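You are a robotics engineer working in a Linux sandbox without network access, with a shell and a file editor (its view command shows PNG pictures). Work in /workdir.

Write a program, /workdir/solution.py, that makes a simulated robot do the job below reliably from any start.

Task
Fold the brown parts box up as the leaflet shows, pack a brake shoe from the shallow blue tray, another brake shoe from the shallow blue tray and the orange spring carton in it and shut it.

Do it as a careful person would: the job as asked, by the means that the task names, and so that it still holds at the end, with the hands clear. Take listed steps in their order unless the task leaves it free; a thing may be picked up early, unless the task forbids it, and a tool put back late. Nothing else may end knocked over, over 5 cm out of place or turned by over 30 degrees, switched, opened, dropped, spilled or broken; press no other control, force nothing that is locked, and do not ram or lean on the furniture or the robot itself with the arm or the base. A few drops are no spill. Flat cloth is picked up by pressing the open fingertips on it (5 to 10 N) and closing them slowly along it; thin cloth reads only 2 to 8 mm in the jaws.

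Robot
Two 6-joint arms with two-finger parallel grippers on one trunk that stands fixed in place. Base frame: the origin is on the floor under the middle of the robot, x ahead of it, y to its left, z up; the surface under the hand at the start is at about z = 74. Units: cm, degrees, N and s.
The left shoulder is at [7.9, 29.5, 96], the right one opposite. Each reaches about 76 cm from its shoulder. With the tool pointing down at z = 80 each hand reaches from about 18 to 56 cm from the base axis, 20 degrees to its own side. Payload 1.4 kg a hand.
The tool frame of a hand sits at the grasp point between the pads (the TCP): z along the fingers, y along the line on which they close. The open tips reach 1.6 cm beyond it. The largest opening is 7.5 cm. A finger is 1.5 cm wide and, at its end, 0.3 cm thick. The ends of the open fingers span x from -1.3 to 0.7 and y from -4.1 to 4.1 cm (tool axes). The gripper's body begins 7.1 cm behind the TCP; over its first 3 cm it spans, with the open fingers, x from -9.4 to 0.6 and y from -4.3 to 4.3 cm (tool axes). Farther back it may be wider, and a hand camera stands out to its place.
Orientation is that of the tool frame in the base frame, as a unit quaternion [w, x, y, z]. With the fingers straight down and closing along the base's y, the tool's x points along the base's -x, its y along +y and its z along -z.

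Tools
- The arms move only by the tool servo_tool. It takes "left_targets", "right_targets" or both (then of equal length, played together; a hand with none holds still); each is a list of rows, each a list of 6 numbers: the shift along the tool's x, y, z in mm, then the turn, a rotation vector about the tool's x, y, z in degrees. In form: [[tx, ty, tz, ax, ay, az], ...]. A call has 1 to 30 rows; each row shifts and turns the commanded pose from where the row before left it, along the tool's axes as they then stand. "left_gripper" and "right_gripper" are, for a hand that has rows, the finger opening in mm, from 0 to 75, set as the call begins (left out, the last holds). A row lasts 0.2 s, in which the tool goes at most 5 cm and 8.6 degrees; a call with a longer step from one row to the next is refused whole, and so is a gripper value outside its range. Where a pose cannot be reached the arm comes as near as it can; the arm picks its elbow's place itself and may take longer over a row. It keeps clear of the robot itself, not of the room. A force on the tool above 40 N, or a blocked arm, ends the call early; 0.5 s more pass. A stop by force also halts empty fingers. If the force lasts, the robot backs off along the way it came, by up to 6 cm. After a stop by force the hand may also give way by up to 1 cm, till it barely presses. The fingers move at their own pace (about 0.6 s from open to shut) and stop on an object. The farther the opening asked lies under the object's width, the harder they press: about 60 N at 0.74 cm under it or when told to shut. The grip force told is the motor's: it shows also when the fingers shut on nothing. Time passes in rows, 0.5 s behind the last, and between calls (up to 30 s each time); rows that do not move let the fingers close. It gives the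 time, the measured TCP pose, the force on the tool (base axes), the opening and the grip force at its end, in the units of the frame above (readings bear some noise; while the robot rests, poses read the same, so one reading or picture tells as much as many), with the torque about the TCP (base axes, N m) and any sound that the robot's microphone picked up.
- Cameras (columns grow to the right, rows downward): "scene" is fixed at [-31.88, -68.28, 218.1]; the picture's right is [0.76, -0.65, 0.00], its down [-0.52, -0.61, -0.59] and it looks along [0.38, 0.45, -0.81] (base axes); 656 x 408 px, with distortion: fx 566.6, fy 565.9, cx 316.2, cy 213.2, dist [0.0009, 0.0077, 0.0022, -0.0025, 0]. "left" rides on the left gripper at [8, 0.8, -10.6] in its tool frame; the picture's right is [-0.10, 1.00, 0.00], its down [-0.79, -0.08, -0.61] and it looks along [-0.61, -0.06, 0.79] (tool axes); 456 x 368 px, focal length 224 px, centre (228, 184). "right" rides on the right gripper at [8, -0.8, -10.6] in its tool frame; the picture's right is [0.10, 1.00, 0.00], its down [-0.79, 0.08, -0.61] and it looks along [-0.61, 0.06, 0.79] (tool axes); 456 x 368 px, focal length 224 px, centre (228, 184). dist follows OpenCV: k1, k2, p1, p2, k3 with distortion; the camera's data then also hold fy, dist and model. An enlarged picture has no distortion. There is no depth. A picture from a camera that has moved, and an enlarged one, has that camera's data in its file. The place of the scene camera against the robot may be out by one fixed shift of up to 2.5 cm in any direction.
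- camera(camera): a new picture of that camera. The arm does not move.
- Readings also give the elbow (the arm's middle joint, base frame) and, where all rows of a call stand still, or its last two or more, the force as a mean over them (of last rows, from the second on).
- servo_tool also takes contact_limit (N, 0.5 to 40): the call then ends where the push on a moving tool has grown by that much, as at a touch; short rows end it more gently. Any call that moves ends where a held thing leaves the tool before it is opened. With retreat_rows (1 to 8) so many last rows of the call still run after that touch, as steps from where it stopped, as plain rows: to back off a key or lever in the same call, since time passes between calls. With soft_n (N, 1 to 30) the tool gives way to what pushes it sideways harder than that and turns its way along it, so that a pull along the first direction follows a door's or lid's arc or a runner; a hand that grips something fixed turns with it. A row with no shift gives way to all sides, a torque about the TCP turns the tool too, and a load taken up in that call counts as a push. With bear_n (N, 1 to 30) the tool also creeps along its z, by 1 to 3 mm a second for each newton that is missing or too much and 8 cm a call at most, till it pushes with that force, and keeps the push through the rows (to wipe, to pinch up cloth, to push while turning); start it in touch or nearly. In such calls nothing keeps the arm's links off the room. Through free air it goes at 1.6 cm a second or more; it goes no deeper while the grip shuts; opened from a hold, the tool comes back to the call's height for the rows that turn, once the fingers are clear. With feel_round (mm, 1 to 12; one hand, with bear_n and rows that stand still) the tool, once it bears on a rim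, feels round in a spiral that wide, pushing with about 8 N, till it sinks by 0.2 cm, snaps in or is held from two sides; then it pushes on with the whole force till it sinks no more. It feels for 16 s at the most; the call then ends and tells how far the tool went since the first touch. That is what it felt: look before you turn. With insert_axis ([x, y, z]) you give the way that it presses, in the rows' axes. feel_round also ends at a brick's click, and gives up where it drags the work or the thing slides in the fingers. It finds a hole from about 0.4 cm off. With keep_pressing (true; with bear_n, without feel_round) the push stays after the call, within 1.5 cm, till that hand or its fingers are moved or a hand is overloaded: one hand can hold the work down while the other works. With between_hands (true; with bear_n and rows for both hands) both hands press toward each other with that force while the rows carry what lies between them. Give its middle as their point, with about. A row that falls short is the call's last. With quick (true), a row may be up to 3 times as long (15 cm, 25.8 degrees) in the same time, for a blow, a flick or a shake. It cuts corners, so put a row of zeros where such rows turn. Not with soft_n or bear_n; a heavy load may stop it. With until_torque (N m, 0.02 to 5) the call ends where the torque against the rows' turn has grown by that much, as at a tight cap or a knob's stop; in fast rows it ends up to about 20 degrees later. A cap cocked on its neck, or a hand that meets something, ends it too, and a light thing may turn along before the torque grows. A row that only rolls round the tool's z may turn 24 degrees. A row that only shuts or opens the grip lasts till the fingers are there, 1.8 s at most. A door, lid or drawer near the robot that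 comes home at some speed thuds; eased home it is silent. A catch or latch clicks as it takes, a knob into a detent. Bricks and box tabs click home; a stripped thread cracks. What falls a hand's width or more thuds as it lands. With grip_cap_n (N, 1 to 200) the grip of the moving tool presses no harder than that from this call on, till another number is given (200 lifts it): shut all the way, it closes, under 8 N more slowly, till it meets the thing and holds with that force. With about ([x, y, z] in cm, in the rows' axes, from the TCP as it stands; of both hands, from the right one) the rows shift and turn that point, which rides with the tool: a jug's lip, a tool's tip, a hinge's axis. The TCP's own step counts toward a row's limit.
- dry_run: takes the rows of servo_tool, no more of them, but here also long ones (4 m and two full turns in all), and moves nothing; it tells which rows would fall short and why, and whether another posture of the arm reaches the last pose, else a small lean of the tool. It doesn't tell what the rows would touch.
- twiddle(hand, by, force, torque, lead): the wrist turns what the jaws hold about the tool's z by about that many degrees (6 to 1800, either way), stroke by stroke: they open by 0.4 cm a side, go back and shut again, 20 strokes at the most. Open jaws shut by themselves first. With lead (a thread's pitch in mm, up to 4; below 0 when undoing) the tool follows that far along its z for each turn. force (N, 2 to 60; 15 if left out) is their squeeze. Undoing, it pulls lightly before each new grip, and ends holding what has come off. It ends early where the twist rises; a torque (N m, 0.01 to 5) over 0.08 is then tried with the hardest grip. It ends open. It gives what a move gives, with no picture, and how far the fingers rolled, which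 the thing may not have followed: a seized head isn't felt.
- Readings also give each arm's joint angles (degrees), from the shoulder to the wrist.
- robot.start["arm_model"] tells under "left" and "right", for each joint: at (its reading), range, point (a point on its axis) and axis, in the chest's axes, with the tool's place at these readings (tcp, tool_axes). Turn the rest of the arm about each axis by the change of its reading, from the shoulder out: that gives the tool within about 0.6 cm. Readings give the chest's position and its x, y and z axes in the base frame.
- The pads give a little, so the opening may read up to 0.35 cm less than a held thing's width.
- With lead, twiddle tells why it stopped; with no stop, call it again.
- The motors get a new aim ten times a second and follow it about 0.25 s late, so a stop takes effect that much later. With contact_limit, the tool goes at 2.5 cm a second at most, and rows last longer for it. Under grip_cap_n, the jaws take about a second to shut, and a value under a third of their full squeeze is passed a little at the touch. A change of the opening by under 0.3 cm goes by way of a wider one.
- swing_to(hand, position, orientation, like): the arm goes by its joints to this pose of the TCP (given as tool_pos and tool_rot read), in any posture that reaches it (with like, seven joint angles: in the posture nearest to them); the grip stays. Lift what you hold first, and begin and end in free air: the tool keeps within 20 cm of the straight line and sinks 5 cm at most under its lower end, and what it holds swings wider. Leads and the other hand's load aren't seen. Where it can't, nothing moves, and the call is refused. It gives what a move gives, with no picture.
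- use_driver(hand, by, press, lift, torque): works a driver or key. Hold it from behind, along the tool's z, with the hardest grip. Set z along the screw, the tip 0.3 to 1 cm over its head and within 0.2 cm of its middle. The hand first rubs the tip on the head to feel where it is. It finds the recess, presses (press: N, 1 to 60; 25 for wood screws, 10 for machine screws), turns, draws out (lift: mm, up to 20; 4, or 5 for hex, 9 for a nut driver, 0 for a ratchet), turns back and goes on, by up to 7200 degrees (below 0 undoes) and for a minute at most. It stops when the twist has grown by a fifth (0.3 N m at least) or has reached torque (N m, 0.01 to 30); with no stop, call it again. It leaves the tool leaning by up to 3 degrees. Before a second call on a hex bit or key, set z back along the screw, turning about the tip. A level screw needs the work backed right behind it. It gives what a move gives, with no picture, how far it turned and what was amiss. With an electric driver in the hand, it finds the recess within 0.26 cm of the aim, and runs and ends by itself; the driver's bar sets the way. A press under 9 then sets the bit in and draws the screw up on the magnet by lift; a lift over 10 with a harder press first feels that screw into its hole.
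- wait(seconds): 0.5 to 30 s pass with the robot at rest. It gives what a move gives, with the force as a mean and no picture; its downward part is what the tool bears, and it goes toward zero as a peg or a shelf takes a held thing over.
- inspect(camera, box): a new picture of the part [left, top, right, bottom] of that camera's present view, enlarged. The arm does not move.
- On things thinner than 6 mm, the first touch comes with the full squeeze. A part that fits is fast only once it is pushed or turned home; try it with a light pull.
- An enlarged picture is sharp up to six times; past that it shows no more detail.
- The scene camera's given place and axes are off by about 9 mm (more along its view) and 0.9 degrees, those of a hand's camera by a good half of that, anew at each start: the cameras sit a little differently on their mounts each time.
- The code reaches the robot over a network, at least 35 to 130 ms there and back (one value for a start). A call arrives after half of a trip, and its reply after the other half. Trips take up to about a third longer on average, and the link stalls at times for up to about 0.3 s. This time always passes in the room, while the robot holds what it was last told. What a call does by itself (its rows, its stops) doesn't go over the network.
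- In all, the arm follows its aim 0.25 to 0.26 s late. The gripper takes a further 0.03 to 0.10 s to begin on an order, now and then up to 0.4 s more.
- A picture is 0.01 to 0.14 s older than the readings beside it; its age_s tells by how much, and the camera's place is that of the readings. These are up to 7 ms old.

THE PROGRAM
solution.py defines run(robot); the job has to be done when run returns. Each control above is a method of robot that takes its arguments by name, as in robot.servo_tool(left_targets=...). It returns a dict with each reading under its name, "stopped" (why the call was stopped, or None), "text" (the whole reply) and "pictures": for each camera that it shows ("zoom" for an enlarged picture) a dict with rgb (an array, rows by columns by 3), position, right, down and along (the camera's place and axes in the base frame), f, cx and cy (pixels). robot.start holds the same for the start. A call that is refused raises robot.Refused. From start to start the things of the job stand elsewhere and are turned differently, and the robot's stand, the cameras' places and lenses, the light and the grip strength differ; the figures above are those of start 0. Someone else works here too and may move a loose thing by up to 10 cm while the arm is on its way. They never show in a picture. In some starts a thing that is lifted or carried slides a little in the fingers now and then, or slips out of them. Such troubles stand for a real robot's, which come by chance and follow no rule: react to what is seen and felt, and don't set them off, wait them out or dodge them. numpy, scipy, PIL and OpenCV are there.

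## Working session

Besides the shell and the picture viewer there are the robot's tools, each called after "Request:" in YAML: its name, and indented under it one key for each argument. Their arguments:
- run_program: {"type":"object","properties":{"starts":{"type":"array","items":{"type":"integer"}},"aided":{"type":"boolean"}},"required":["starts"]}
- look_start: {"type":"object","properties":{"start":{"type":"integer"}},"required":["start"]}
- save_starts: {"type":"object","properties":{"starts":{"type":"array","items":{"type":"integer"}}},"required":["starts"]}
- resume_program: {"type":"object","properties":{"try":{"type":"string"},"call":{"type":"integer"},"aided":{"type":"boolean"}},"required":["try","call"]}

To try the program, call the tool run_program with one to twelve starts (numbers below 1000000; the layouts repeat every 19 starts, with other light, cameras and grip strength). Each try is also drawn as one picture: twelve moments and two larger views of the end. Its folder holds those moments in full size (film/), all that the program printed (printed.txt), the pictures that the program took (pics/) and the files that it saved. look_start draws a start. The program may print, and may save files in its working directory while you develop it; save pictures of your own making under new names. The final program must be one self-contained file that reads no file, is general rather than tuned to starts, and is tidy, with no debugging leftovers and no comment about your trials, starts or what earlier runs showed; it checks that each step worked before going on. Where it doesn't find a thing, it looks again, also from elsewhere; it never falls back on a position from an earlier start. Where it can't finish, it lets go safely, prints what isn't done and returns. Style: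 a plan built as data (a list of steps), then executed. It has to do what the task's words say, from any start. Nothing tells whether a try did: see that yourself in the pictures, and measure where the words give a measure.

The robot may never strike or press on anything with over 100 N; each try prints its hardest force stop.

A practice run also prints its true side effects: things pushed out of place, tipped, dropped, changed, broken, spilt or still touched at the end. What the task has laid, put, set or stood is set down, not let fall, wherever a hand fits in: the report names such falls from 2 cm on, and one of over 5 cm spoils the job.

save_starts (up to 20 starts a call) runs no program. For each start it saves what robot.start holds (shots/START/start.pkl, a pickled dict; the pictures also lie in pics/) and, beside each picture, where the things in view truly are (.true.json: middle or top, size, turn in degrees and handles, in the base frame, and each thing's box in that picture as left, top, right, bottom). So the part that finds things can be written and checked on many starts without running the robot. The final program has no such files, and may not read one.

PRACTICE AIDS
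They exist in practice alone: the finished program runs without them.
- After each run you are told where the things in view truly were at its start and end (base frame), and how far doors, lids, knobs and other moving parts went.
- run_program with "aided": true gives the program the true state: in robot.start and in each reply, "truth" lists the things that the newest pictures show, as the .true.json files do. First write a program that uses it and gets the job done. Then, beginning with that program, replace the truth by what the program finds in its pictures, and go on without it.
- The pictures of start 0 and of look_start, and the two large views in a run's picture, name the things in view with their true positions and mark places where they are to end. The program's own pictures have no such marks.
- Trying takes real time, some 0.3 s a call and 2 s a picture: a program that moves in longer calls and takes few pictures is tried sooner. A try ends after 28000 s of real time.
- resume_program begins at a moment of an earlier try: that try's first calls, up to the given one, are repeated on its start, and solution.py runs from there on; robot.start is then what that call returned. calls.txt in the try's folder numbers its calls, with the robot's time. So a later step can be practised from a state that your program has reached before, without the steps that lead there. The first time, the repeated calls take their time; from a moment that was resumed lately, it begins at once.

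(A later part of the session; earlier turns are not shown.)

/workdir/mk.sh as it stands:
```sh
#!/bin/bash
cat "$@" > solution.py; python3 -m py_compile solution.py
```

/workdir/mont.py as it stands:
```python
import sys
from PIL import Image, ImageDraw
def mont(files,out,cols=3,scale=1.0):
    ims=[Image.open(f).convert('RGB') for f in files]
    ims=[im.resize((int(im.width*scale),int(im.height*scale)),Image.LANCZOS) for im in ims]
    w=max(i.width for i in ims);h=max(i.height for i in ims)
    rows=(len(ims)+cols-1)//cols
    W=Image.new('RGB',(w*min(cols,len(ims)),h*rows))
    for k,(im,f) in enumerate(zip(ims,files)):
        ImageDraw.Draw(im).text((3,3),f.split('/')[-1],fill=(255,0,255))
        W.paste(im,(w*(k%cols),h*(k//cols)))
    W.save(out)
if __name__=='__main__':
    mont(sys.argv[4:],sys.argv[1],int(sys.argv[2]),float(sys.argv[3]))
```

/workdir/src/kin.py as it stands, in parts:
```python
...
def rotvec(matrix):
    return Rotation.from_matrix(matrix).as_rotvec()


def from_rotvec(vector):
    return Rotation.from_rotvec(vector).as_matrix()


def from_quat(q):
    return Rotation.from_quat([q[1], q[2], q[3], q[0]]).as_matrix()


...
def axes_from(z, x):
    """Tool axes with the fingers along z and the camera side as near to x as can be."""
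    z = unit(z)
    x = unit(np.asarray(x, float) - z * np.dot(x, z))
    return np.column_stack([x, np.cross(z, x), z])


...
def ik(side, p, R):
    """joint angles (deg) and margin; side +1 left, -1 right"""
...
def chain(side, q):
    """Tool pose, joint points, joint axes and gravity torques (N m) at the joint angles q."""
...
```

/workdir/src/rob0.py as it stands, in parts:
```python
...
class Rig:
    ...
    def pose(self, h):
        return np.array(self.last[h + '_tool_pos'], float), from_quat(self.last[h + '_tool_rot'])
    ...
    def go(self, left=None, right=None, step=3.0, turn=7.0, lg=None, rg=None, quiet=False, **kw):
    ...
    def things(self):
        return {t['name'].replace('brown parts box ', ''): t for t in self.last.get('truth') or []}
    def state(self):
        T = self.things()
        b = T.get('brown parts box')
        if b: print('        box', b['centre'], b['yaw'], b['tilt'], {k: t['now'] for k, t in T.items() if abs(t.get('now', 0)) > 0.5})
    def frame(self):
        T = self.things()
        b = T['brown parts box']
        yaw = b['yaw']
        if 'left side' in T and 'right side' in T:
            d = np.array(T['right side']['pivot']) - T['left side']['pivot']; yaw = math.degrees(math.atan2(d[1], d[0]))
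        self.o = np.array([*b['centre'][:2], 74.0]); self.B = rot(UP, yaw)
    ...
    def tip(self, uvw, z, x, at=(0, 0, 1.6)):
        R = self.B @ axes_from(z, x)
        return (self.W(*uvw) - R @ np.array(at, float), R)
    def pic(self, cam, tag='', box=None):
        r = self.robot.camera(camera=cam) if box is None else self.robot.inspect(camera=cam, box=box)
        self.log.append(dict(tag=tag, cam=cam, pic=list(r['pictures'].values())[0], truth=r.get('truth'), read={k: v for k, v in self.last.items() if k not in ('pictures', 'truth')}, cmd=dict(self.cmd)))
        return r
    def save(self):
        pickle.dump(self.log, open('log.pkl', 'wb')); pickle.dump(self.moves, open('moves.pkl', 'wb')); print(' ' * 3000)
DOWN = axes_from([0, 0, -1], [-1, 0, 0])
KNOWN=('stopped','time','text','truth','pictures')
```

View /workdir/v/a.png

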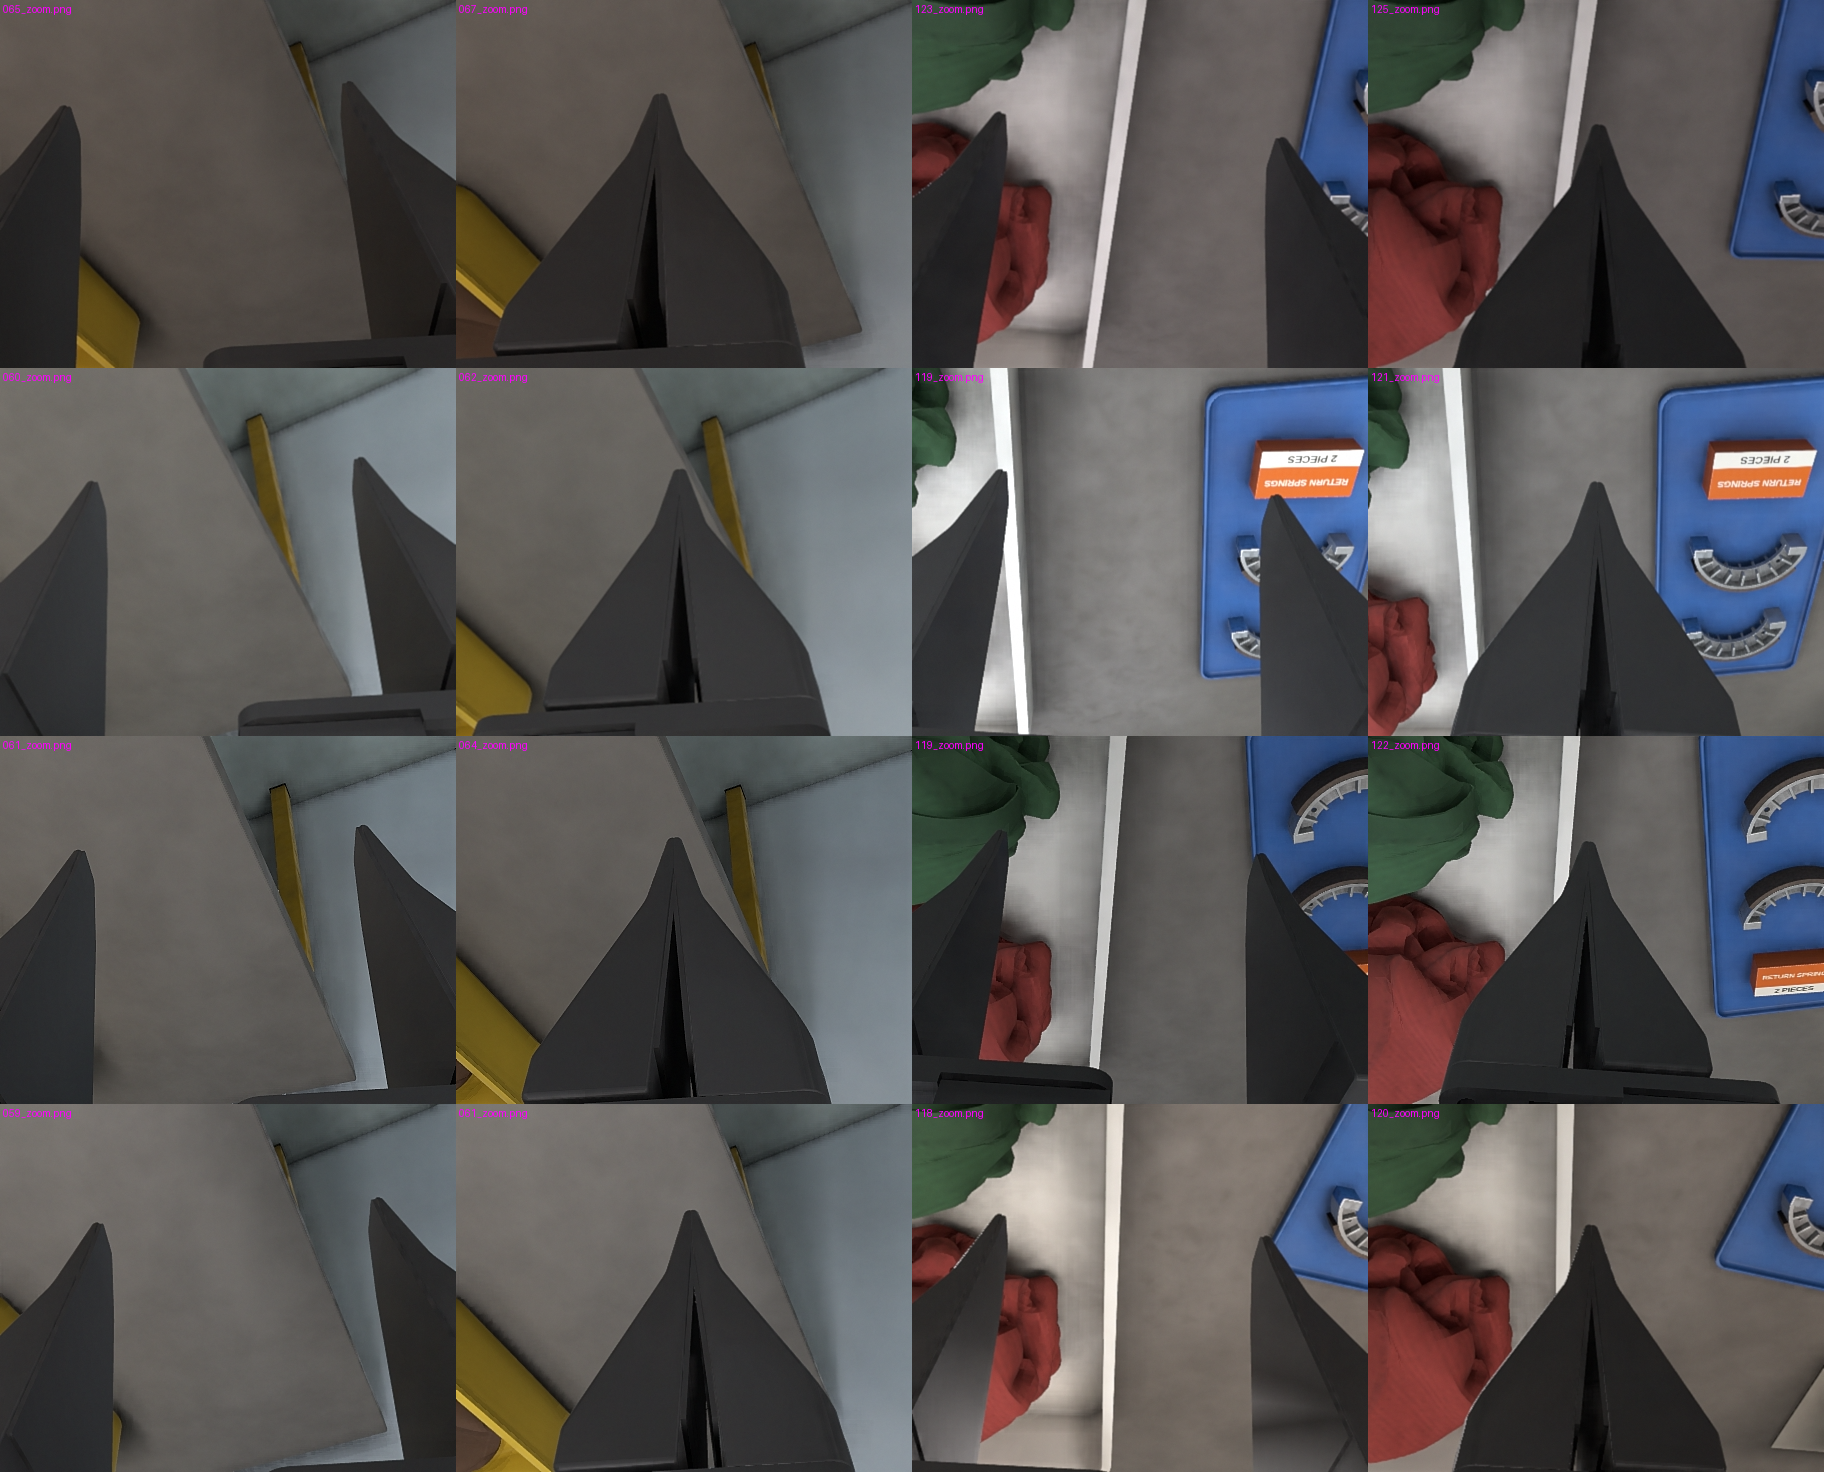

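```bash
cd /workdir; cat > exp/tips.py <<'E'
exec(open('src/kin.py').read())
import pickle
np.set_printoptions(linewidth=200,suppress=True,precision=3)
Mo=np.array([[-0.48,0.39,-0.16,0.22,0.02,-0.34],[0.03,-0.32,0.08,0.32,0.73,-1.05],[0.08,-0.21,-0.93,-0.04,0.16,-0.76],[0.26,-0.11,-0.21,0.21,-0.37,-0.38],[-0.27,-0.32,-0.12,-0.25,0.02,-1.48],[0.56,0.28,-0.93,0.64,-0.34,0.11],[-0.03,-0.67,-0.23,-0.14,-0.12,-1.22],[0.72,0.25,-0.53,-0.22,-0.22,1.14]])
PX=[[(66,106),(348,83),(204,94)],[(88,113),(371,138),(231,125)],[(94,114),(360,90),(224,102)],[(91,103),(364,127),(229,114)],[(80,114),(361,90),(219,102)],[(90,95),(348,118),(220,106)],[(98,119),(377,94),(236,107)],[(89,111),(353,133),(222,122)]]
k=0
for r in (7,8,12,1):
    L=pickle.load(open(f'runs/005_start{r}/log.pkl','rb'))
    for h in('left','right'):
        l=[l for l in L if l['cam']==h and l['tag']=='open'][0]; pic=l['pic']
        p=np.array(l['read'][h+'_tool_pos']); R=from_quat(l['read'][h+'_tool_rot'])
        c=R.T@(pic['position']-p); C=R.T@np.c_[pic['right'],pic['down'],pic['along']]
        if r==7: print(h,c,C.T.round(4).tolist(),pic['f'],pic['cx'],pic['cy'])
        c=c+Mo[k,:3]; C=from_rotvec(np.radians(Mo[k,3:]))@C
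        d=np.c_[(np.array(PX[k])+.5-[pic['cx'],pic['cy']])/pic['f'],[1,1,1]]@C.T
        print((c+d*((1.5-c[2])/d[:,2])[:,None])[:,:2].ravel(),l['read'][h+'_opening']); k+=1
import glob
for h in ('left','right'):
    A=[];B=[]
    for i in range(19):
        d=pickle.load(open(f'shots/{i}/start.pkl','rb')); pic=d['pictures'][h]; m=d['arm_model'][h]; R=from_quat(d[h+'_tool_rot'])
        A.append(np.r_[R.T@(pic['position']-d[h+'_tool_pos']),rotvec(R.T@np.c_[pic['right'],pic['down'],pic['along']]),pic['f'],pic['cx'],pic['cy'],'dist' in pic])
    print(h,np.mean(A,0).round(4).tolist(),np.std(A,0))
E
python3 exp/tips.py
```

```text
left [  7.863   0.862 -10.668] [[-0.0946, 0.9956, -0.0023], [-0.786, -0.076, -0.6135], [-0.611, -0.0564, 0.7896]] 511.5 223.4 170.3
[ 0.466 -3.772  0.499  4.003  0.506  0.098] 7.49
right [  7.991  -0.795 -10.751] [[0.0949, 0.9954, 0.0026], [-0.7879, 0.0767, -0.6111], [-0.6086, 0.056, 0.7916]] 511.5 223.4 170.3
[ 0.432 -4.071  0.547  3.881  0.51  -0.115] 7.51
[ 0.439 -3.912  0.572  3.942  0.514 -0.01 ] 7.5
[ 0.457 -3.834  0.485  3.979  0.508  0.049] 7.49
[ 0.46  -4.057  0.625  3.724  0.547 -0.15 ] 7.48
[ 0.641 -3.815  0.618  3.899  0.65   0.021] 7.51
[ 0.456 -4.003  0.642  3.872  0.538 -0.046] 7.48
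[ 0.607 -3.742  0.432  4.059  0.523  0.122] 7.49
left [7.9735, 0.7852, -10.6757, -0.4969, -0.5475, 1.6018, 224.3, 228.0, 184.0, 0.0] [0.043 0.048 0.016 0.001 0.001 0.001 0.    0.    0.    0.   ]
right [7.947, -0.786, -10.7091, -0.5333, -0.4837, 1.4156, 224.3, 228.0, 184.0, 0.0] [0.025 0.029 0.025 0.001 0.001 0.001 0.    0.    0.    0.   ]
```

```bash
cd /workdir
cat > src/cal0.py <<'E'

CAL={7:[[-0.06,0.39,-0.3,-1.37,0.91,0.25,-0.39,-0.21,0.15,-0.03,0.1],[0.61,-0.12,-0.07,0.44,1.94,-1.21,0.26,0.48,-0.28,-0.03,-0.1]],
8:[[0.5,0.08,0.15,-0.27,2.23,0.83,0.29,-0.19,0.02,0,0],[-0.86,0.11,-0.03,2.62,-2.36,-0.44,0.96,0.02,-0.26,-0.04,0.06]],
12:[[-0.5,-0.13,0.65,-2.25,-1.17,1.52,-0.43,0.32,0.22,0,-0.16],[0.19,0.09,-0.21,0,-0.19,0.19,0.07,-0.05,0.1,0.1,0.03]],
1:[[0.23,-0.32,0.44,-2.53,2.14,1.33,-0.64,-0.2,0.08,0,-0.05],[0.02,-0.06,-0.36,-0.47,-0.49,1.23,-0.2,-0.18,-0.2,0,0.14]]}
SIDEOF={'left':1,'right':-1}
KJ=np.array([1.4,1.4,1.4,0.5,0.3,0.2])
def truepose(c,s,p,R,F=None):
    q=ik(s,p,R)[0]; _,_,P,A,tau=chain(s,q)
    if F is not None: tau=tau-np.cross(A,p+1.6*R[:,2]-P)@F/100
    p,R=chain(s,q+c[:6]+tau*[0,.05,.01,.32,.59,0]+np.tanh(tau/.1)*[0,.05,.28,.14,.05,.31])[:2]
    B=from_rotvec(np.radians([-0.03,-1.07,-0.2]))
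    p=P[0]+B@(p-P[0])+c[6:9]+[-0.07,0,-0.17]; R=B@R
    return p+R[:,:2]@c[9:11],R
class Rig2(Rig):
    def setup(self,n):
        self.cal=dict(zip(('left','right'),np.array(CAL[n]))); self.frame()
    def T(self,h,uvw,z,x,at=(0,0,1.6),F=None):
        p,R=self.tip(uvw,z,x,at); s=SIDEOF[h]
        F=None if F is None else self.B@np.array(F,float)
        a,S=p.copy(),R.copy()
        for i in range(4):
            b,U=truepose(self.cal[h],s,a,S,F); a=a+p-b; S=R@U.T@S
        if F is not None:
            q=ik(s,a,S)[0]; _,_,P,A,_=chain(s,q)
            a,S=chain(s,q+np.cross(A,a+S@np.array(at)-P)@F/100/KJ)[:2]
        return a,S
    def where(self,h,at=(0,0,1.6)):
        p,R=truepose(self.cal[h],SIDEOF[h],*self.pose(h))
        return np.round(self.B.T@(p+R@np.array(at)-self.o),2)
    def mv(self,h,uvw,z,x,at=(0,0,1.6),F=None,**kw):
        pts=uvw if np.ndim(uvw)==2 else [uvw]
        r=self.go(**{h:[self.T(h,u,z,x,at,F) for u in pts]},quiet=True,**kw)
        self.show(h,pts[-1],at)
    def show(self,h,uvw,at):
        r=self.last; T=self.things(); b=T.get('brown parts box',{})
        print(len(self.moves),h[0],np.round(uvw,1),'is',self.where(h,at),'F',r[h+'_wrist_force'],b.get('centre'),b.get('yaw'),b.get('tilt'),{k: t['now'] for k, t in T.items() if abs(t.get('now', 0)) > 0.5},{k:v for k,v in r.items() if k not in KNOWN and not k.startswith(('left_','right_','chest','left joints','right joints'))} or '')
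def sd(a): return math.sin(math.radians(a))
def cd(a): return math.cos(math.radians(a))
E
cat > exp/e4.py <<'E'
def run(robot):
    g=Rig2(robot); g.setup(7)
    # stiffness
    g.go(left=([30,35,92],DOWN),right=([30,-20,96],DOWN),lg=0,rg=0,quiet=True)
    for h,uv,z,x in [('left',(0,25),[0,0,-1],[-1,0,0]),('right',(0,-23),[0,0,-1],[-1,0,0]),('left',(0,25),[0.5,0.4,-0.7],[-1,0,0]),('right',(0,-23),[0.6,0.3,-0.7],[0,-1,0])]:
        if h=='left': uv=(0,38.5)
        g.mv(h,[*uv,8],z,x)
        for w in (1,0.3,0,-0.5,-1,-2,-3,-4): g.mv(h,[*uv,w],z,x,step=1)
        for d in ((1,0),(0,1),(-1,0),(0,-1),(1,0),(0,0)): g.mv(h,[uv[0]+d[0],uv[1]+d[1],-4],z,x)
        for w in (-3,-2,-1,0,1,12): g.mv(h,[*uv,w],z,x)
    g.save()
E
./mk.sh src/kin.py src/rob0.py src/cal0.py exp/e4.py
```

```text
(no output)
```

Request:
run_program:
  starts: [7]
  aided: true

```text
start 7: the program ran to its end; ended at 95 s after 85 calls; force stops 18, the hardest at 60 N; side effects: none; picture: runs/006_start7/film.png
truly, at the start (base frame, cm): brown parts box middle [30.8, 20.2, 74.1], turned 7.0 degrees; brake shoe middle [37.7, -17.6, 75.4], turned -86.0 degrees; brown parts box inside top [30.8, 20.4, 74.3], turned 7.0 degrees; brake shoe middle [47.1, -16.2, 75.4], turned -79.0 degrees; orange spring carton middle [28.4, -18.9, 75.4], turned -86.0 degrees; green t-shirt middle [30.5, -53.3, 79.3], its own corners (two of the hem, then the upper outer ends) [[37.1, -52.4, 74.6], [35.9, -49.8, 74.5], [39.2, -53.5, 74.5], [32.7, -42.7, 79.8]], the middle of its top edge [27.3, -49.6, 84.7], 11% lying open; large white tub middle [43.5, -54.0, 78.2], turned -90.0 degrees; brown parts box front wall middle [32.4, 8.6, 74.1], turned to -0.0 degrees (shut 90.0, open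 0.0); brown parts box right side middle [43.0, 21.8, 74.1], turned to 0.0 degrees (shut 90.0, open 0.0); brown parts box right front ear middle [44.5, 10.2, 74.1], turned to -0.0 degrees (shut 90.0, open 0.0); brown parts box wall top middle [32.8, 5.7, 74.1], turned to -0.0 degrees (shut 90.0, open 0.0); brown parts box inner wall middle [33.1, 2.9, 74.1], turned to -0.0 degrees (shut 90.0, open 0.0); red t-shirt middle [54.3, -53.4, 79.3], its own corners (two of the hem, then the upper outer ends) [[53.4, -46.9, 74.6], [50.8, -48.1, 74.5], [54.5, -44.8, 74.5], [43.7, -51.3, 79.8]], the middle of its top edge [50.6, -56.7, 84.7], 11% lying open; brown parts box back wall middle [29.3, 31.9, 74.1], turned to -0.0 degrees (shut 90.0, open 0.0); brown parts box left side middle [18.7, 18.6, 74.1], turned to 0.0 degrees (shut 90.0, open 0.0); brown parts box right back ear middle [41.4, 33.4, 74.1], turned to 0.0 degrees (shut 90.0, open 0.0)
truly, at the end (base frame, cm): brown parts box middle [30.8, 20.2, 74.1], turned 7.0 degrees; brake shoe middle [37.7, -17.6, 75.4], turned -86.0 degrees; brown parts box inside top [30.8, 20.4, 74.3], turned 7.0 degrees; brake shoe middle [47.1, -16.2, 75.4], turned -79.0 degrees; orange spring carton middle [28.4, -18.9, 75.4], turned -86.0 degrees; brown parts box lid flap middle [26.5, 53.6, 74.1], turned to 0.0 degrees (shut 90.0, open 0.0); brown parts box inner wall middle [33.1, 2.9, 74.1], turned to -0.0 degrees (shut 90.0, open 0.0); brown parts box wall top middle [32.8, 5.7, 74.1], turned to -0.0 degrees (shut 90.0, open 0.0); brown parts box front wall middle [32.4, 8.6, 74.1], turned to -0.0 degrees (shut 90.0, open 0.0); brown parts box lid middle [27.9, 43.0, 74.1], turned to 0.0 degrees (shut 90.0, open 0.0); shallow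 blue tray middle [37.8, -17.6, 74.5], turned -82.0 degrees; brown parts box left front ear middle [20.3, 7.0, 74.1], turned to -0.0 degrees (shut 90.0, open 0.0); brown parts box left lid wing middle [16.7, 41.8, 74.1], turned to 0.0 degrees (shut 90.0, open 0.0); brown parts box right front ear middle [44.5, 10.2, 74.1], turned to -0.0 degrees (shut 90.0, open 0.0); brown parts box right lid wing middle [38.9, 44.8, 74.1], turned to 0.0 degrees (shut 90.0, open 0.0); brown parts box back wall middle [29.3, 31.9, 74.1], turned to -0.0 degrees (shut 90.0, open 0.0)
truly, parts that move: brown parts box front wall turns from 90 (shut) to 0 (open) degrees: -0 at the start, -0 to -0 on the way, -0 at the end; brown parts box right side turns from 90 (shut) to 0 (open) degrees: 0 at the start, 0 to 0 on the way, 0 at the end; brown parts box right front ear turns from 90 (shut) to 0 (open) degrees: -0 at the start, -0 to -0 on the way, -0 at the end; brown parts box wall top turns from 90 (shut) to 0 (open) degrees: -0 at the start, -0 to -0 on the way, -0 at the end; brown parts box inner wall turns from 90 (shut) to 0 (open) degrees: -0 at the start, -0 to -0 on the way, -0 at the end; brown parts box back wall turns from 90 (shut) to 0 (open) degrees: -0 at the start, -0 to -0 on the way, -0 at the end; brown parts box left side turns from 90 (shut) to 0 (open) degrees: 0 at the start, 0 to 0 on the way, 0 at the end; brown parts box right back ear turns from 90 (shut) to 0 (open) degrees: 0 at the start, 0 to 0 on the way, 0 at the end
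```

```bash
cd /workdir; R=$(ls -dt runs/* | head -1); cut -c1-75 $R/printed.txt | head -44; cat > exp/stiff.py <<'E'
exec(open('src/kin.py').read())
import pickle,sys
np.set_printoptions(linewidth=200,suppress=True,precision=2)
M=pickle.load(open(sys.argv[1]+'/moves.pkl','rb')); X=[];Y=[]
for m in M[1:]:
    if m['read']['stopped']: continue
    h=m['hands'][0];s=1 if h=='left' else -1
    p=np.array(m['read'][h+'_tool_pos']); R=from_quat(m['read'][h+'_tool_rot']); q=ik(s,p,R)[0]; _,_,P,A,_=chain(s,q)
    Y.append(-(np.cross(A,p-P)@m['read'][h+'_wrist_force']/100+A@m['read'][h+'_moment'])); X.append(ik(s,*m['cmd'][h])[0]-q)
X=np.array(X);Y=np.array(Y)
for j in range(6): 
    f=np.polyfit(X[:,j],Y[:,j],1); print(j,f,X[:,j].std(),(Y[:,j]-np.polyval(f,X[:,j])).std())
for x,y in list(zip(X,Y))[-21:]: print(x,y)
E
python3 exp/stiff.py $R
```

```text
2 l [ 0.  38.5  8. ] is [-0.14 38.37  8.06] F [-3.0, -4.0, 0.2] [30.8, 20.2
3 l [ 0.  38.5  1. ] is [ 0.15 38.63  1.15] F [0.4, -1.2, 1.6] [30.8, 20.2,
4 l [ 0.  38.5  0.3] is [ 0.13 38.53  0.45] F [-0.3, -0.4, 1.8] [30.8, 20.2
5 l [ 0.  38.5  0. ] is [ 0.07 38.57  0.08] F [1.3, 0.4, -0.3] [30.8, 20.2,
6 l [ 0.  38.5 -0.5] is [ 0.15 38.62 -0.11] F [-0.9, 0.2, 3.3] [30.8, 20.2,
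7 l [ 0.  38.5 -1. ] is [ 0.14 38.63 -0.13] F [0.0, -1.4, 4.6] [30.8, 20.2,
8 l [ 0.  38.5 -2. ] is [ 0.18 38.59 -0.2 ] F [-1.3, -2.4, 11.8] [30.8, 20.
9 l [ 0.  38.5 -3. ] is [ 0.13 38.65 -0.25] F [-1.7, -4.9, 17.6] [30.8, 20.
10 l [ 0.  38.5 -4. ] is [ 0.12 38.67 -0.27] F [-1.5, -4.9, 22.8] [30.8, 20
11 l [ 1.  38.5 -4. ] is [ 0.29 38.56 -0.26] F [-2.2, -4.1, 20.6] [30.8, 20
12 l [ 0.  39.5 -4. ] is [ 0.11 38.74 -0.28] F [1.3, -6.7, 23.2] [30.8, 20.
13 l [-1.  38.5 -4. ] is [ 0.06 38.68 -0.25] F [4.2, -0.9, 20.5] [30.8, 20.
14 l [ 0.  37.5 -4. ] is [ 0.28 38.5  -0.27] F [-2.1, -2.2, 20.1] [30.8, 20
15 l [ 1.  38.5 -4. ] is [ 0.19 38.68 -0.27] F [-2.6, -4.6, 23.4] [30.8, 20
16 l [ 0.  38.5 -4. ] is [ 0.16 38.68 -0.25] F [3.0, -1.3, 23.2] [30.8, 20.
17 l [ 0.  38.5 -3. ] is [ 0.15 38.66 -0.21] F [1.3, -1.7, 16.9] [30.8, 20.
18 l [ 0.  38.5 -2. ] is [ 0.14 38.63 -0.19] F [2.4, -0.3, 11.1] [30.8, 20.
19 l [ 0.  38.5 -1. ] is [ 0.18 38.65 -0.11] F [2.7, 1.2, 3.7] [30.8, 20.2,
20 l [ 0.  38.5  0. ] is [ 0.12 38.5  -0.06] F [2.6, 2.4, -0.3] [30.8, 20.2
21 l [ 0.  38.5  1. ] is [-0.19 38.61  0.8 ] F [-0.8, -1.9, 0.8] [30.8, 20.
22 l [ 0.  38.5 12. ] is [-0.27 38.62 11.88] F [-0.9, -0.8, -1.4] [30.8, 20
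23 r [  0 -23   8] is [ -0.18 -23.14   8.03] F [-3.4, -2.5, 0.2] [30.8, 20.
24 r [  0 -23   1] is [  0.15 -22.96   1.19] F [1.1, -0.2, 0.8] [30.8, 20.2
25 r [  0.  -23.    0.3] is [  0.1  -22.96   0.48] F [1.3, 0.7, 1.1] [30.8,
26 r [  0 -23   0] is [  0.12 -22.96   0.17] F [-0.3, -0.7, 0.6] [30.8, 20.
27 r [  0.  -23.   -0.5] is [  0.15 -23.03  -0.18] F [-0.7, -1.3, 2.8] [30.
28 r [  0 -23  -1] is [  0.2  -23.09  -0.21] F [-1.8, -1.6, 4.2] [30.8, 20.
29 r [  0 -23  -2] is [  0.17 -22.93  -0.26] F [0.1, -0.4, 6.6] [30.8, 20.2
30 r [  0 -23  -3] is [  0.13 -22.95  -0.3 ] F [-2.1, -2.7, 12.6] [30.8, 20
31 r [  0 -23  -4] is [  0.09 -22.88  -0.37] F [-2.2, -3.3, 17.9] [30.8, 20
32 r [  1 -23  -4] is [  0.24 -23.08  -0.34] F [-2.8, -3.3, 16.7] [30.8, 20
33 r [  0 -22  -4] is [  0.09 -22.81  -0.34] F [-0.3, -2.7, 17.5] [30.8, 20
34 r [ -1 -23  -4] is [  0.04 -22.87  -0.34] F [3.1, -0.4, 17.3] [30.8, 20.
35 r [  0 -24  -4] is [  0.25 -23.14  -0.39] F [-3.0, -2.0, 16.5] [30.8, 20
36 r [  1 -23  -4] is [  0.14 -22.92  -0.36] F [-4.9, -4.6, 14.6] [30.8, 20
37 r [  0 -23  -4] is [  0.12 -22.89  -0.34] F [1.5, -0.6, 17.2] [30.8, 20.
38 r [  0 -23  -3] is [  0.12 -22.92  -0.26] F [2.8, 0.1, 12.3] [30.8, 20.2
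39 r [  0 -23  -2] is [  0.13 -22.93  -0.2 ] F [2.9, 0.9, 8.3] [30.8, 20.2,
40 r [  0 -23  -1] is [  0.15 -22.96  -0.18] F [1.8, 0.9, 4.1] [30.8, 20.2,
41 r [  0 -23   0] is [ -0.12 -23.02  -0.06] F [2.2, 1.4, -1.2] [30.8, 20.2
42 r [  0 -23   1] is [ -0.19 -23.07   0.83] F [0.4, -0.3, -1.1] [30.8, 20.
43 r [  0 -23  12] is [ -0.22 -23.14  11.76] F [-0.1, 0.4, -0.7] [30.8, 20.
44 l [ 0.  38.5  8. ] is [-0.   38.43  7.85] F [2.1, 2.9, -2.2] [30.8, 20.2
45 l [ 0.  38.5  1. ] is [ 0.06 38.6   1.13] F [-0.6, 0.2, 0.7] [30.8, 20.2
0 [ 1.11 -0.18] 0.5588442958900312 0.32553221476729666
1 [1.26 0.31] 1.9444470557037623 0.7352328938005497
2 [1.41 0.11] 1.0524495588922738 0.5426608849569803
3 [ 0.16 -0.07] 3.2110642213514717 0.5214169592430805
4 [ 0.17 -0.02] 1.3183786388867715 0.16109643866028803
5 [ 0.04 -0.  ] 0.6556978148810676 0.08457071264587769
[ 0.13  0.88 -0.06 -0.6   0.02 -0.07] [-0.44  0.92 -0.16  0.13  0.1  -0.02]
[ 0.11  2.12 -0.48 -1.    0.01  0.02] [-0.26  2.29 -0.94  0.2  -0.14  0.02]
[ 0.08  3.09 -1.14 -0.6  -0.09  0.01] [-0.79  4.2  -1.66  0.53 -0.07  0.04]
[-0.4   2.71 -3.06  5.29 -2.15  0.82] [-0.98  4.44 -4.22  0.41 -0.32  0.04]
[-0.13  1.22 -1.55  3.62 -1.72  0.79] [-0.48  2.97 -1.89  0.34 -0.24  0.09]
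[ 0.09 -0.74 -0.29  2.96 -1.18  0.81] [ 0.01  0.79 -0.12  0.21 -0.12  0.05]
[ 0.38 -1.49  0.38  0.33  0.05  0.31] [ 0.17 -0.17  0.14  0.02 -0.12  0.03]
[ 0.79 -1.74  0.24 -0.74  1.17  0.12] [-0.07 -0.4   0.09  0.18  0.05  0.03]
[ 0.27 -0.4  -0.19  0.09  0.59 -0.67] [-0.21  0.01  0.51  0.27  0.15 -0.04]
[ 0.19  0.24 -0.22 -0.15  0.63 -0.7 ] [-0.13  0.07 -0.33 -0.13 -0.02 -0.05]
[ 0.11  0.04 -0.39  0.1   0.63 -0.63] [ 0.01  0.13  0.23  0.08 -0.02  0.03]
[-0.04  0.56 -0.38 -0.34  0.15 -0.75] [-0.16  1.03 -0.43  0.01 -0.3   0.06]
[-0.31  1.34 -0.66 -0.49 -0.72 -0.7 ] [-0.88  1.93 -1.16 -0.09 -0.34  0.06]
[-0.81  2.09 -0.83 -0.85 -1.78 -0.63] [-1.23  3.09 -1.47 -0.01 -0.61  0.09]
[-1.78  3.36 -1.57 -0.41 -4.23 -0.83] [-2.71  5.4  -2.17  0.33 -0.97  0.16]
[-2.33  2.8  -2.04  3.81 -6.37  1.83] [-3.28  4.8  -2.99  0.35 -0.99  0.15]
[-1.13  2.03 -1.51  3.04 -3.4   1.99] [-1.45  2.58 -2.27 -0.09 -0.68  0.09]
[-0.08  0.78 -0.93  2.88 -0.93  1.87] [-0.27  0.79 -0.41  0.04 -0.24  0.12]
[ 0.4  -0.16 -0.44  1.8   0.76  1.27] [ 0.13 -0.49 -0.39 -0.2  -0.06  0.01]
[ 0.33 -0.59 -0.15  0.14  1.09  0.58] [ 0.03 -0.51  0.04 -0.05  0.03  0.01]
[ 0.88 -0.78  0.01 -0.27  2.02  0.78] [-0.3  -0.17 -0.76 -0.37  0.08 -0.14]
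```

```bash
cd /workdir; R=$(ls -dt runs/* | head -1); sed -n 45,62p $R/printed.txt | sed 's/\[30.8, 20.2, 74.1\].*//' | cut -c1-260;  tail -22 $R/printed.txt | head -14| sed 's/\[30.8, 20.2, 74.1\].*//' | cut -c1-200
```

```text
46 l [ 0.  38.5  0.3] is [ 0.04 38.58  0.45] F [-0.1, 0.0, 1.8] 
47 l [ 0.  38.5  0. ] is [-1.00e-02  3.86e+01  3.20e-01] F [-0.2, -2.8, 4.6] 
48 l [ 0.  38.5 -0.5] is [-0.   38.6   0.28] F [-3.6, -6.7, 12.4] 
49 l [ 0.  38.5 -1. ] is [-1.000e-02  3.862e+01  2.200e-01] F [-5.8, -12.6, 22.4] 
   STOP stopped in row 1 (left hand): the force on the tool passed its limit at 49 N (the readings are from after the stop); the commanded pose is now the measured one []
50 l [ 0.  38.5 -2. ] is [-0.2  38.83  0.48] F [0.0, -0.5, -1.1] 
   STOP stopped in row 4 (left hand): the force on the tool passed its limit at 60 N (the readings are from after the stop); the commanded pose is now the measured one []
51 l [ 0.  38.5 -3. ] is [-0.45 38.81  0.4 ] F [-0.3, -1.9, 0.8] 
   STOP stopped in row 4 (left hand): the force on the tool passed its limit at 46 N (the readings are from after the stop); the commanded pose is now the measured one []
52 l [ 0.  38.5 -4. ] is [-0.46 38.81  0.42] F [-1.6, -1.8, 0.5] 
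   STOP stopped in row 2 (left hand): the force on the tool passed its limit at 45 N (the readings are from after the stop); the commanded pose is now the measured one []
53 l [ 1.  38.5 -4. ] is [-0.38 38.79  0.44] F [0.4, -0.9, 0.1] 
   STOP stopped in row 2 (left hand): the force on the tool passed its limit at 44 N (the readings are from after the stop); the commanded pose is now the measured one []
54 l [ 0.  39.5 -4. ] is [-0.39 38.91  0.46] F [-0.7, -0.7, 0.1] 
   STOP stopped in row 2 (left hand): the force on the tool passed its limit at 44 N (the readings are from after the stop); the commanded pose is now the measured one []
55 l [-1.  38.5 -4. ] is [-0.42 38.95  0.46] F [0.0, -0.7, -0.5] 
   STOP stopped in row 2 (left hand): the force on the tool passed its limit at 45 N (the readings are from after the stop); the commanded pose is now the measured one []
56 l [ 0.  37.5 -4. ] is [-0.3  38.94  0.47] F [0.4, -0.7, -0.5] 
72 r [  0 -23  -3] is [  0.06 -23.31   0.35] F [-1.9, -1.3, 1.3] 
   STOP stopped in row 4 (right hand): the force on the tool passed its limit at 42 N (the readings are from after the stop); the commanded pose is now the measured one []
73 r [  0 -23  -4] is [  0.03 -22.93   0.13] F [1.7, 0.3, -2.8] 
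   STOP stopped in row 2 (right hand): the force on the tool passed its limit at 40 N (the readings are from after the stop); the commanded pose is now the measured one []
74 r [  1 -23  -4] is [  0.11 -23.05   0.18] F [-0.8, -0.5, 1.1] 
   STOP stopped in row 2 (right hand): the force on the tool passed its limit at 46 N (the readings are from after the stop); the commanded pose is now the measured one []
75 r [  0 -22  -4] is [  0.19 -23.     0.21] F [-1.3, 1.0, -0.4] 
   STOP stopped in row 2 (right hand): the force on the tool passed its limit at 46 N (the readings are from after the stop); the commanded pose is now the measured one []
76 r [ -1 -23  -4] is [  0.15 -23.31   0.17] F [-1.9, -1.0, 1.4] 
   STOP stopped in row 2 (right hand): the force on the tool passed its limit at 40 N (the readings are from after the stop); the commanded pose is now the measured one []
77 r [  0 -24  -4] is [  0.34 -23.34   0.27] F [-1.1, 0.7, 0.5] 
   STOP stopped in row 2 (right hand): the force on the tool passed its limit at 46 N (the readings are from after the stop); the commanded pose is now the measured one []
78 r [  1 -23  -4] is [  0.59 -23.12   0.35] F [-0.7, -0.3, -0.3] 
   STOP stopped in row 2 (right hand): the force on the tool passed its limit at 46 N (the readings are from after the stop); the commanded pose is now the measured one []
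```

```bash
cd /workdir; sed -i 's/^KJ=.*/KJ=np.array([1.4,1.4,1.4,0.175,0.175,0.175])/' src/cal0.py; echo "np.set_printoptions(suppress=True)" >> src/cal0.py
cat > exp/e5.py <<'E'
def run(robot):
    g=Rig2(robot); g.setup(7)
    g.go(left=([36,30,92],DOWN),right=([30,-20,96],DOWN),lg=75,rg=0,quiet=True)
    zr=[0.15,0.6,-0.8]; xr=[-1,0,0]
    t=20; zl=[-sd(t),0,-cd(t)]; xl=[0,1,0]
    sy=np.sign(axes_from(zl,xl)[0,1]); at=(0,3.75*sy,1.6)
    g.mv('left',[16,5,8],zl,xl,at)
    g.mv('right',[0,-6,12],zr,xr)
    g.mv('right',[0,-6,1],zr,xr)
    g.mv('right',[0,-6,0.3],zr,xr,F=[0,0,-3])
    g.mv('right',[0,-6,0.3],zr,xr,F=[0,0,-14],turn=2)
    g.mv('left',[15.6,5,1],zl,xl,at)
    g.mv('left',[15.6,5,0.1],zl,xl,at,F=[0,0,-2])
    g.mv('left',[14.75,5,0.1],zl,xl,at,F=[-2,0,-2],step=0.3)
    g.mv('left',[14.75,5,0.1],zl,xl,at,F=[-4,0,-1],step=0.3)
    g.pic('left'); g.pic('scene')
    for a in [2,5,10,20,30,45,60,75,90]:
        r=5.1
        g.mv('left',[9.65+r*cd(a),5,0.1+r*sd(a)*0.6],zl,xl,at,F=[-3,0,0],step=0.5)
    g.pic('left'); g.pic('right')
    g.mv('left',[14,5,4],zl,xl,at,step=1)
    for i in range(3):
        g.last=robot.wait(seconds=3); g.state()
    g.pic('left')
    g.save()
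E
./mk.sh src/kin.py src/rob0.py src/cal0.py exp/e5.py
cat > last.sh <<'E'
#!/bin/bash
R=$(ls -dt runs/* | head -1); echo $R; grep -v '^ *$' $R/printed.txt | cut -c1-${1:-220};  python3 mont.py v/a.png 3 1 $(ls $R/pics/*.png | tail -n +4 | tail -12) 2>/dev/null
E
chmod +x last.sh
```

```text
(no output)
```

Request:
run_program:
  starts: [7]
  aided: true

```text
start 7: the program ran to its end; ended at 44 s after 28 calls; force stops 0; side effects: kit box is still touched; picture: runs/007_start7/film.png
truly, at the start (base frame, cm): brown parts box middle [30.8, 20.2, 74.1], turned 7.0 degrees; brake shoe middle [37.7, -17.6, 75.4], turned -86.0 degrees; brown parts box inside top [30.8, 20.4, 74.3], turned 7.0 degrees; brake shoe middle [47.1, -16.2, 75.4], turned -79.0 degrees; orange spring carton middle [28.4, -18.9, 75.4], turned -86.0 degrees; green t-shirt middle [30.5, -53.3, 79.3], its own corners (two of the hem, then the upper outer ends) [[37.1, -52.4, 74.6], [35.9, -49.8, 74.5], [39.2, -53.5, 74.5], [32.7, -42.7, 79.8]], the middle of its top edge [27.3, -49.6, 84.7], 11% lying open; large white tub middle [43.5, -54.0, 78.2], turned -90.0 degrees; brown parts box front wall middle [32.4, 8.6, 74.1], turned to -0.0 degrees (shut 90.0, open 0.0); brown parts box right side middle [43.0, 21.8, 74.1], turned to 0.0 degrees (shut 90.0, open 0.0); brown parts box right front ear middle [44.5, 10.2, 74.1], turned to -0.0 degrees (shut 90.0, open 0.0); brown parts box wall top middle [32.8, 5.7, 74.1], turned to -0.0 degrees (shut 90.0, open 0.0); brown parts box inner wall middle [33.1, 2.9, 74.1], turned to -0.0 degrees (shut 90.0, open 0.0); red t-shirt middle [54.3, -53.4, 79.3], its own corners (two of the hem, then the upper outer ends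) [[53.4, -46.9, 74.6], [50.8, -48.1, 74.5], [54.5, -44.8, 74.5], [43.7, -51.3, 79.8]], the middle of its top edge [50.6, -56.7, 84.7], 11% lying open; brown parts box back wall middle [29.3, 31.9, 74.1], turned to -0.0 degrees (shut 90.0, open 0.0); brown parts box left side middle [18.7, 18.6, 74.1], turned to 0.0 degrees (shut 90.0, open 0.0); brown parts box right back ear middle [41.4, 33.4, 74.1], turned to 0.0 degrees (shut 90.0, open 0.0)
truly, at the end (base frame, cm): brown parts box middle [30.8, 20.3, 74.1], turned 8.0 degrees; brake shoe middle [37.7, -17.6, 75.4], turned -86.0 degrees; brown parts box inside top [30.8, 20.4, 74.3], turned 8.0 degrees; brake shoe middle [47.1, -16.2, 75.4], turned -79.0 degrees; orange spring carton middle [28.4, -18.9, 75.4], turned -86.0 degrees; brown parts box front wall middle [32.4, 8.6, 74.1], turned to 0.0 degrees (shut 90.0, open 0.0); brown parts box wall top middle [32.8, 5.8, 74.2], turned to -0.0 degrees (shut 90.0, open 0.0); brown parts box right side middle [43.0, 21.9, 74.2], turned to 0.2 degrees (shut 90.0, open 0.0); brown parts box right back ear middle [41.4, 33.4, 74.2], turned to 0.0 degrees (shut 90.0, open 0.0); brown parts box inner wall middle [33.1, 3.0, 74.2], turned to -0.0 degrees (shut 90.0, open 0.0); brown parts box left front ear middle [20.3, 7.0, 74.2], turned to 0.0 degrees (shut 90.0, open 0.0); brown parts box right front ear middle [44.5, 10.2, 74.2], turned to 0.0 degrees (shut 90.0, open 0.0); brown parts box left side middle [18.7, 18.7, 74.1], turned to 0.0 degrees (shut 90.0, open 0.0); brown parts box back wall middle [29.3, 31.9, 74.1], turned to 0.0 degrees (shut 90.0, open 0.0); brown parts box right lid wing middle [38.9, 44.8, 74.1], turned to -0.0 degrees (shut 90.0,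 open 0.0); box leaflet middle [62.7, 23.5, 87.3], turned -85.0 degrees
truly, parts that move: brown parts box front wall turns from 90 (shut) to 0 (open) degrees: -0 at the start, -0 to -0 on the way, 0 at the end; brown parts box right side turns from 90 (shut) to 0 (open) degrees: 0 at the start, 0 to 0.6 on the way, 0.2 at the end; brown parts box right front ear turns from 90 (shut) to 0 (open) degrees: -0 at the start, -0 to -0 on the way, 0 at the end; brown parts box wall top turns from 90 (shut) to 0 (open) degrees: -0 at the start, -0 to -0 on the way, -0 at the end; brown parts box inner wall turns from 90 (shut) to 0 (open) degrees: -0 at the start, -0 to -0 on the way, -0 at the end; brown parts box back wall turns from 90 (shut) to 0 (open) degrees: -0 at the start, -0 to -0 on the way, 0 at the end; brown parts box left side turns from 90 (shut) to 0 (open) degrees: 0 at the start, 0 to 0 on the way, 0 at the end; brown parts box right back ear turns from 90 (shut) to 0 (open) degrees: 0 at the start, 0 to 0 on the way, 0 at the end
```

```bash
cd /workdir; ./last.sh
```

```text
runs/007_start7
2 l [16  5  8] is [16.08  4.99  8.02] F [-5.5, 0.6, -0.4] [30.8, 20.2, 74.1] 7.0 0 {} 
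3 r [ 0 -6 12] is [-0.11 -6.24 12.07] F [-3.6, -4.2, -0.7] [30.8, 20.2, 74.1] 7.0 0 {} 
4 r [ 0 -6  1] is [ 0.31 -5.94  1.31] F [1.6, 2.5, 0.2] [30.8, 20.2, 74.1] 7.0 0 {} 
5 r [ 0.  -6.   0.3] is [-0.23 -6.25  0.19] F [-0.3, -0.8, 5.8] [30.9, 20.3, 74.1] 8.0 0 {} 
6 r [ 0.  -6.   0.3] is [-0.32 -6.58 -0.21] F [-0.4, -0.7, 14.4] [30.9, 20.3, 74.1] 8.0 0 {} 
7 l [15.6  5.   1. ] is [15.91  5.01  1.21] F [-5.4, -0.1, 0.7] [30.9, 20.3, 74.1] 8.0 0 {} 
8 l [15.6  5.   0.1] is [16.03  4.93  0.05] F [4.1, -1.1, 1.9] [30.9, 20.3, 74.1] 8.0 0 {} 
9 l [14.8  5.   0.1] is [14.89  4.99 -0.03] F [-0.9, -0.4, 2.0] [30.9, 20.3, 74.1] 8.0 0 {} 
10 l [14.8  5.   0.1] is [14.79  4.89  0.04] F [5.3, 1.2, 1.2] [30.9, 20.3, 74.1] 8.0 0 {} 
11 l [14.7  5.   0.2] is [14.85  4.91  0.09] F [8.9, -1.0, -1.3] [30.8, 20.3, 74.1] 8.0 0 {} 
12 l [14.7  5.   0.4] is [14.82  4.9   0.06] F [2.7, 1.1, -0.3] [30.8, 20.3, 74.1] 8.0 0 {} 
13 l [14.7  5.   0.6] is [14.8   4.92  0.18] F [3.9, 0.5, -0.2] [30.8, 20.3, 74.1] 8.0 0 {'right side': 0.6} 
14 l [14.4  5.   1.1] is [12.06  5.57  0.8 ] F [2.1, 0.4, -0.6] [30.8, 20.3, 74.1] 8.0 0 {} 
15 l [14.1  5.   1.6] is [11.64  5.68  1.35] F [2.1, -0.4, -0.5] [30.8, 20.3, 74.1] 8.0 0 {} 
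16 l [13.3  5.   2.3] is [10.72  5.64  2.15] F [0.9, 0.2, -2.6] [30.8, 20.3, 74.1] 8.0 0 {} 
17 l [12.2  5.   2.8] is [9.48 5.66 2.63] F [1.4, -0.1, -0.5] [30.8, 20.3, 74.1] 8.0 0 {} 
18 l [11.   5.   3.1] is [8.28 5.58 2.93] F [1.8, -0.6, -0.7] [30.8, 20.3, 74.1] 8.0 0 {} 
19 l [9.6 5.  3.2] is [7.03 5.68 3.04] F [3.6, 0.6, -0.8] [30.8, 20.3, 74.1] 8.0 0 {} 
20 l [14  5  4] is [13.9   4.86  4.06] F [-5.5, 0.6, 0.4] [30.8, 20.3, 74.1] 8.0 0 {} 
        box [30.8, 20.3, 74.1] 8.0 0 {}
        box [30.8, 20.3, 74.1] 8.0 0 {}
        box [30.8, 20.3, 74.1] 8.0 0 {}
```

```bash
cd /workdir; cat > exp/e6.py <<'E'
def run(robot):
    g=Rig2(robot); g.setup(7)
    g.go(left=([33,22,92],DOWN),right=([30,-20,96],DOWN),lg=75,rg=75,quiet=True)
    zl=[0,-0.3,-1]; xl=[-1,0,0]; zl=[0,0,-1]
    g.mv('left',[0,3,1],zl,xl)
    g.mv('left',[0,3,0.3],zl,xl,F=[0,0,-3])
    g.mv('left',[0,3,0.3],zl,xl,F=[0,0,-22],step=1)
    t=52; z=[0,sd(t),-cd(t)]; x=[-1,0,0]
    sy=-np.sign(axes_from(z,x)[1,1]); at=(-0.3,3.95*sy,1.6)
    for u,v0,vh in ((12,-14.74,-8.83),(0,-19.77,-14.93)):
        g.mv('right',[u,v0-1.2,8],z,x,at)
        g.mv('right',[u,v0-1.2,0.8],z,x,at)
        g.mv('right',[u,v0-1.2,0],z,x,at,F=[0,0,-1.5])
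        g.mv('right',[u,v0,0],z,x,at,F=[0,2,-1.5],step=0.3)
        for f in (4,6,9):
            g.mv('right',[u,v0,0],z,x,at,F=[0,f,-1.5],step=0.3)
        g.pic('right',box=[120,110,220,190])
        for w in (0.15,0.3,0.6):
            g.mv('right',[u,v0,w],z,x,at,F=[0,7,0],step=0.3)
        g.pic('right')
        g.mv('right',[u,v0,1],z,x,at,step=1)
        for a in (30,60,90,120):
            g.mv('right',[u,vh-3.5*cd(a),0.1+3.5*sd(a)],z,x,at,step=0.7)
            g.mv('right',[u,vh-5,2],z,x,at,step=1)
        g.mv('right',[u,v0-1.2,8],z,x,at)
    g.save()
E
./mk.sh src/kin.py src/rob0.py src/cal0.py exp/e6.py
```

```text
(no output)
```

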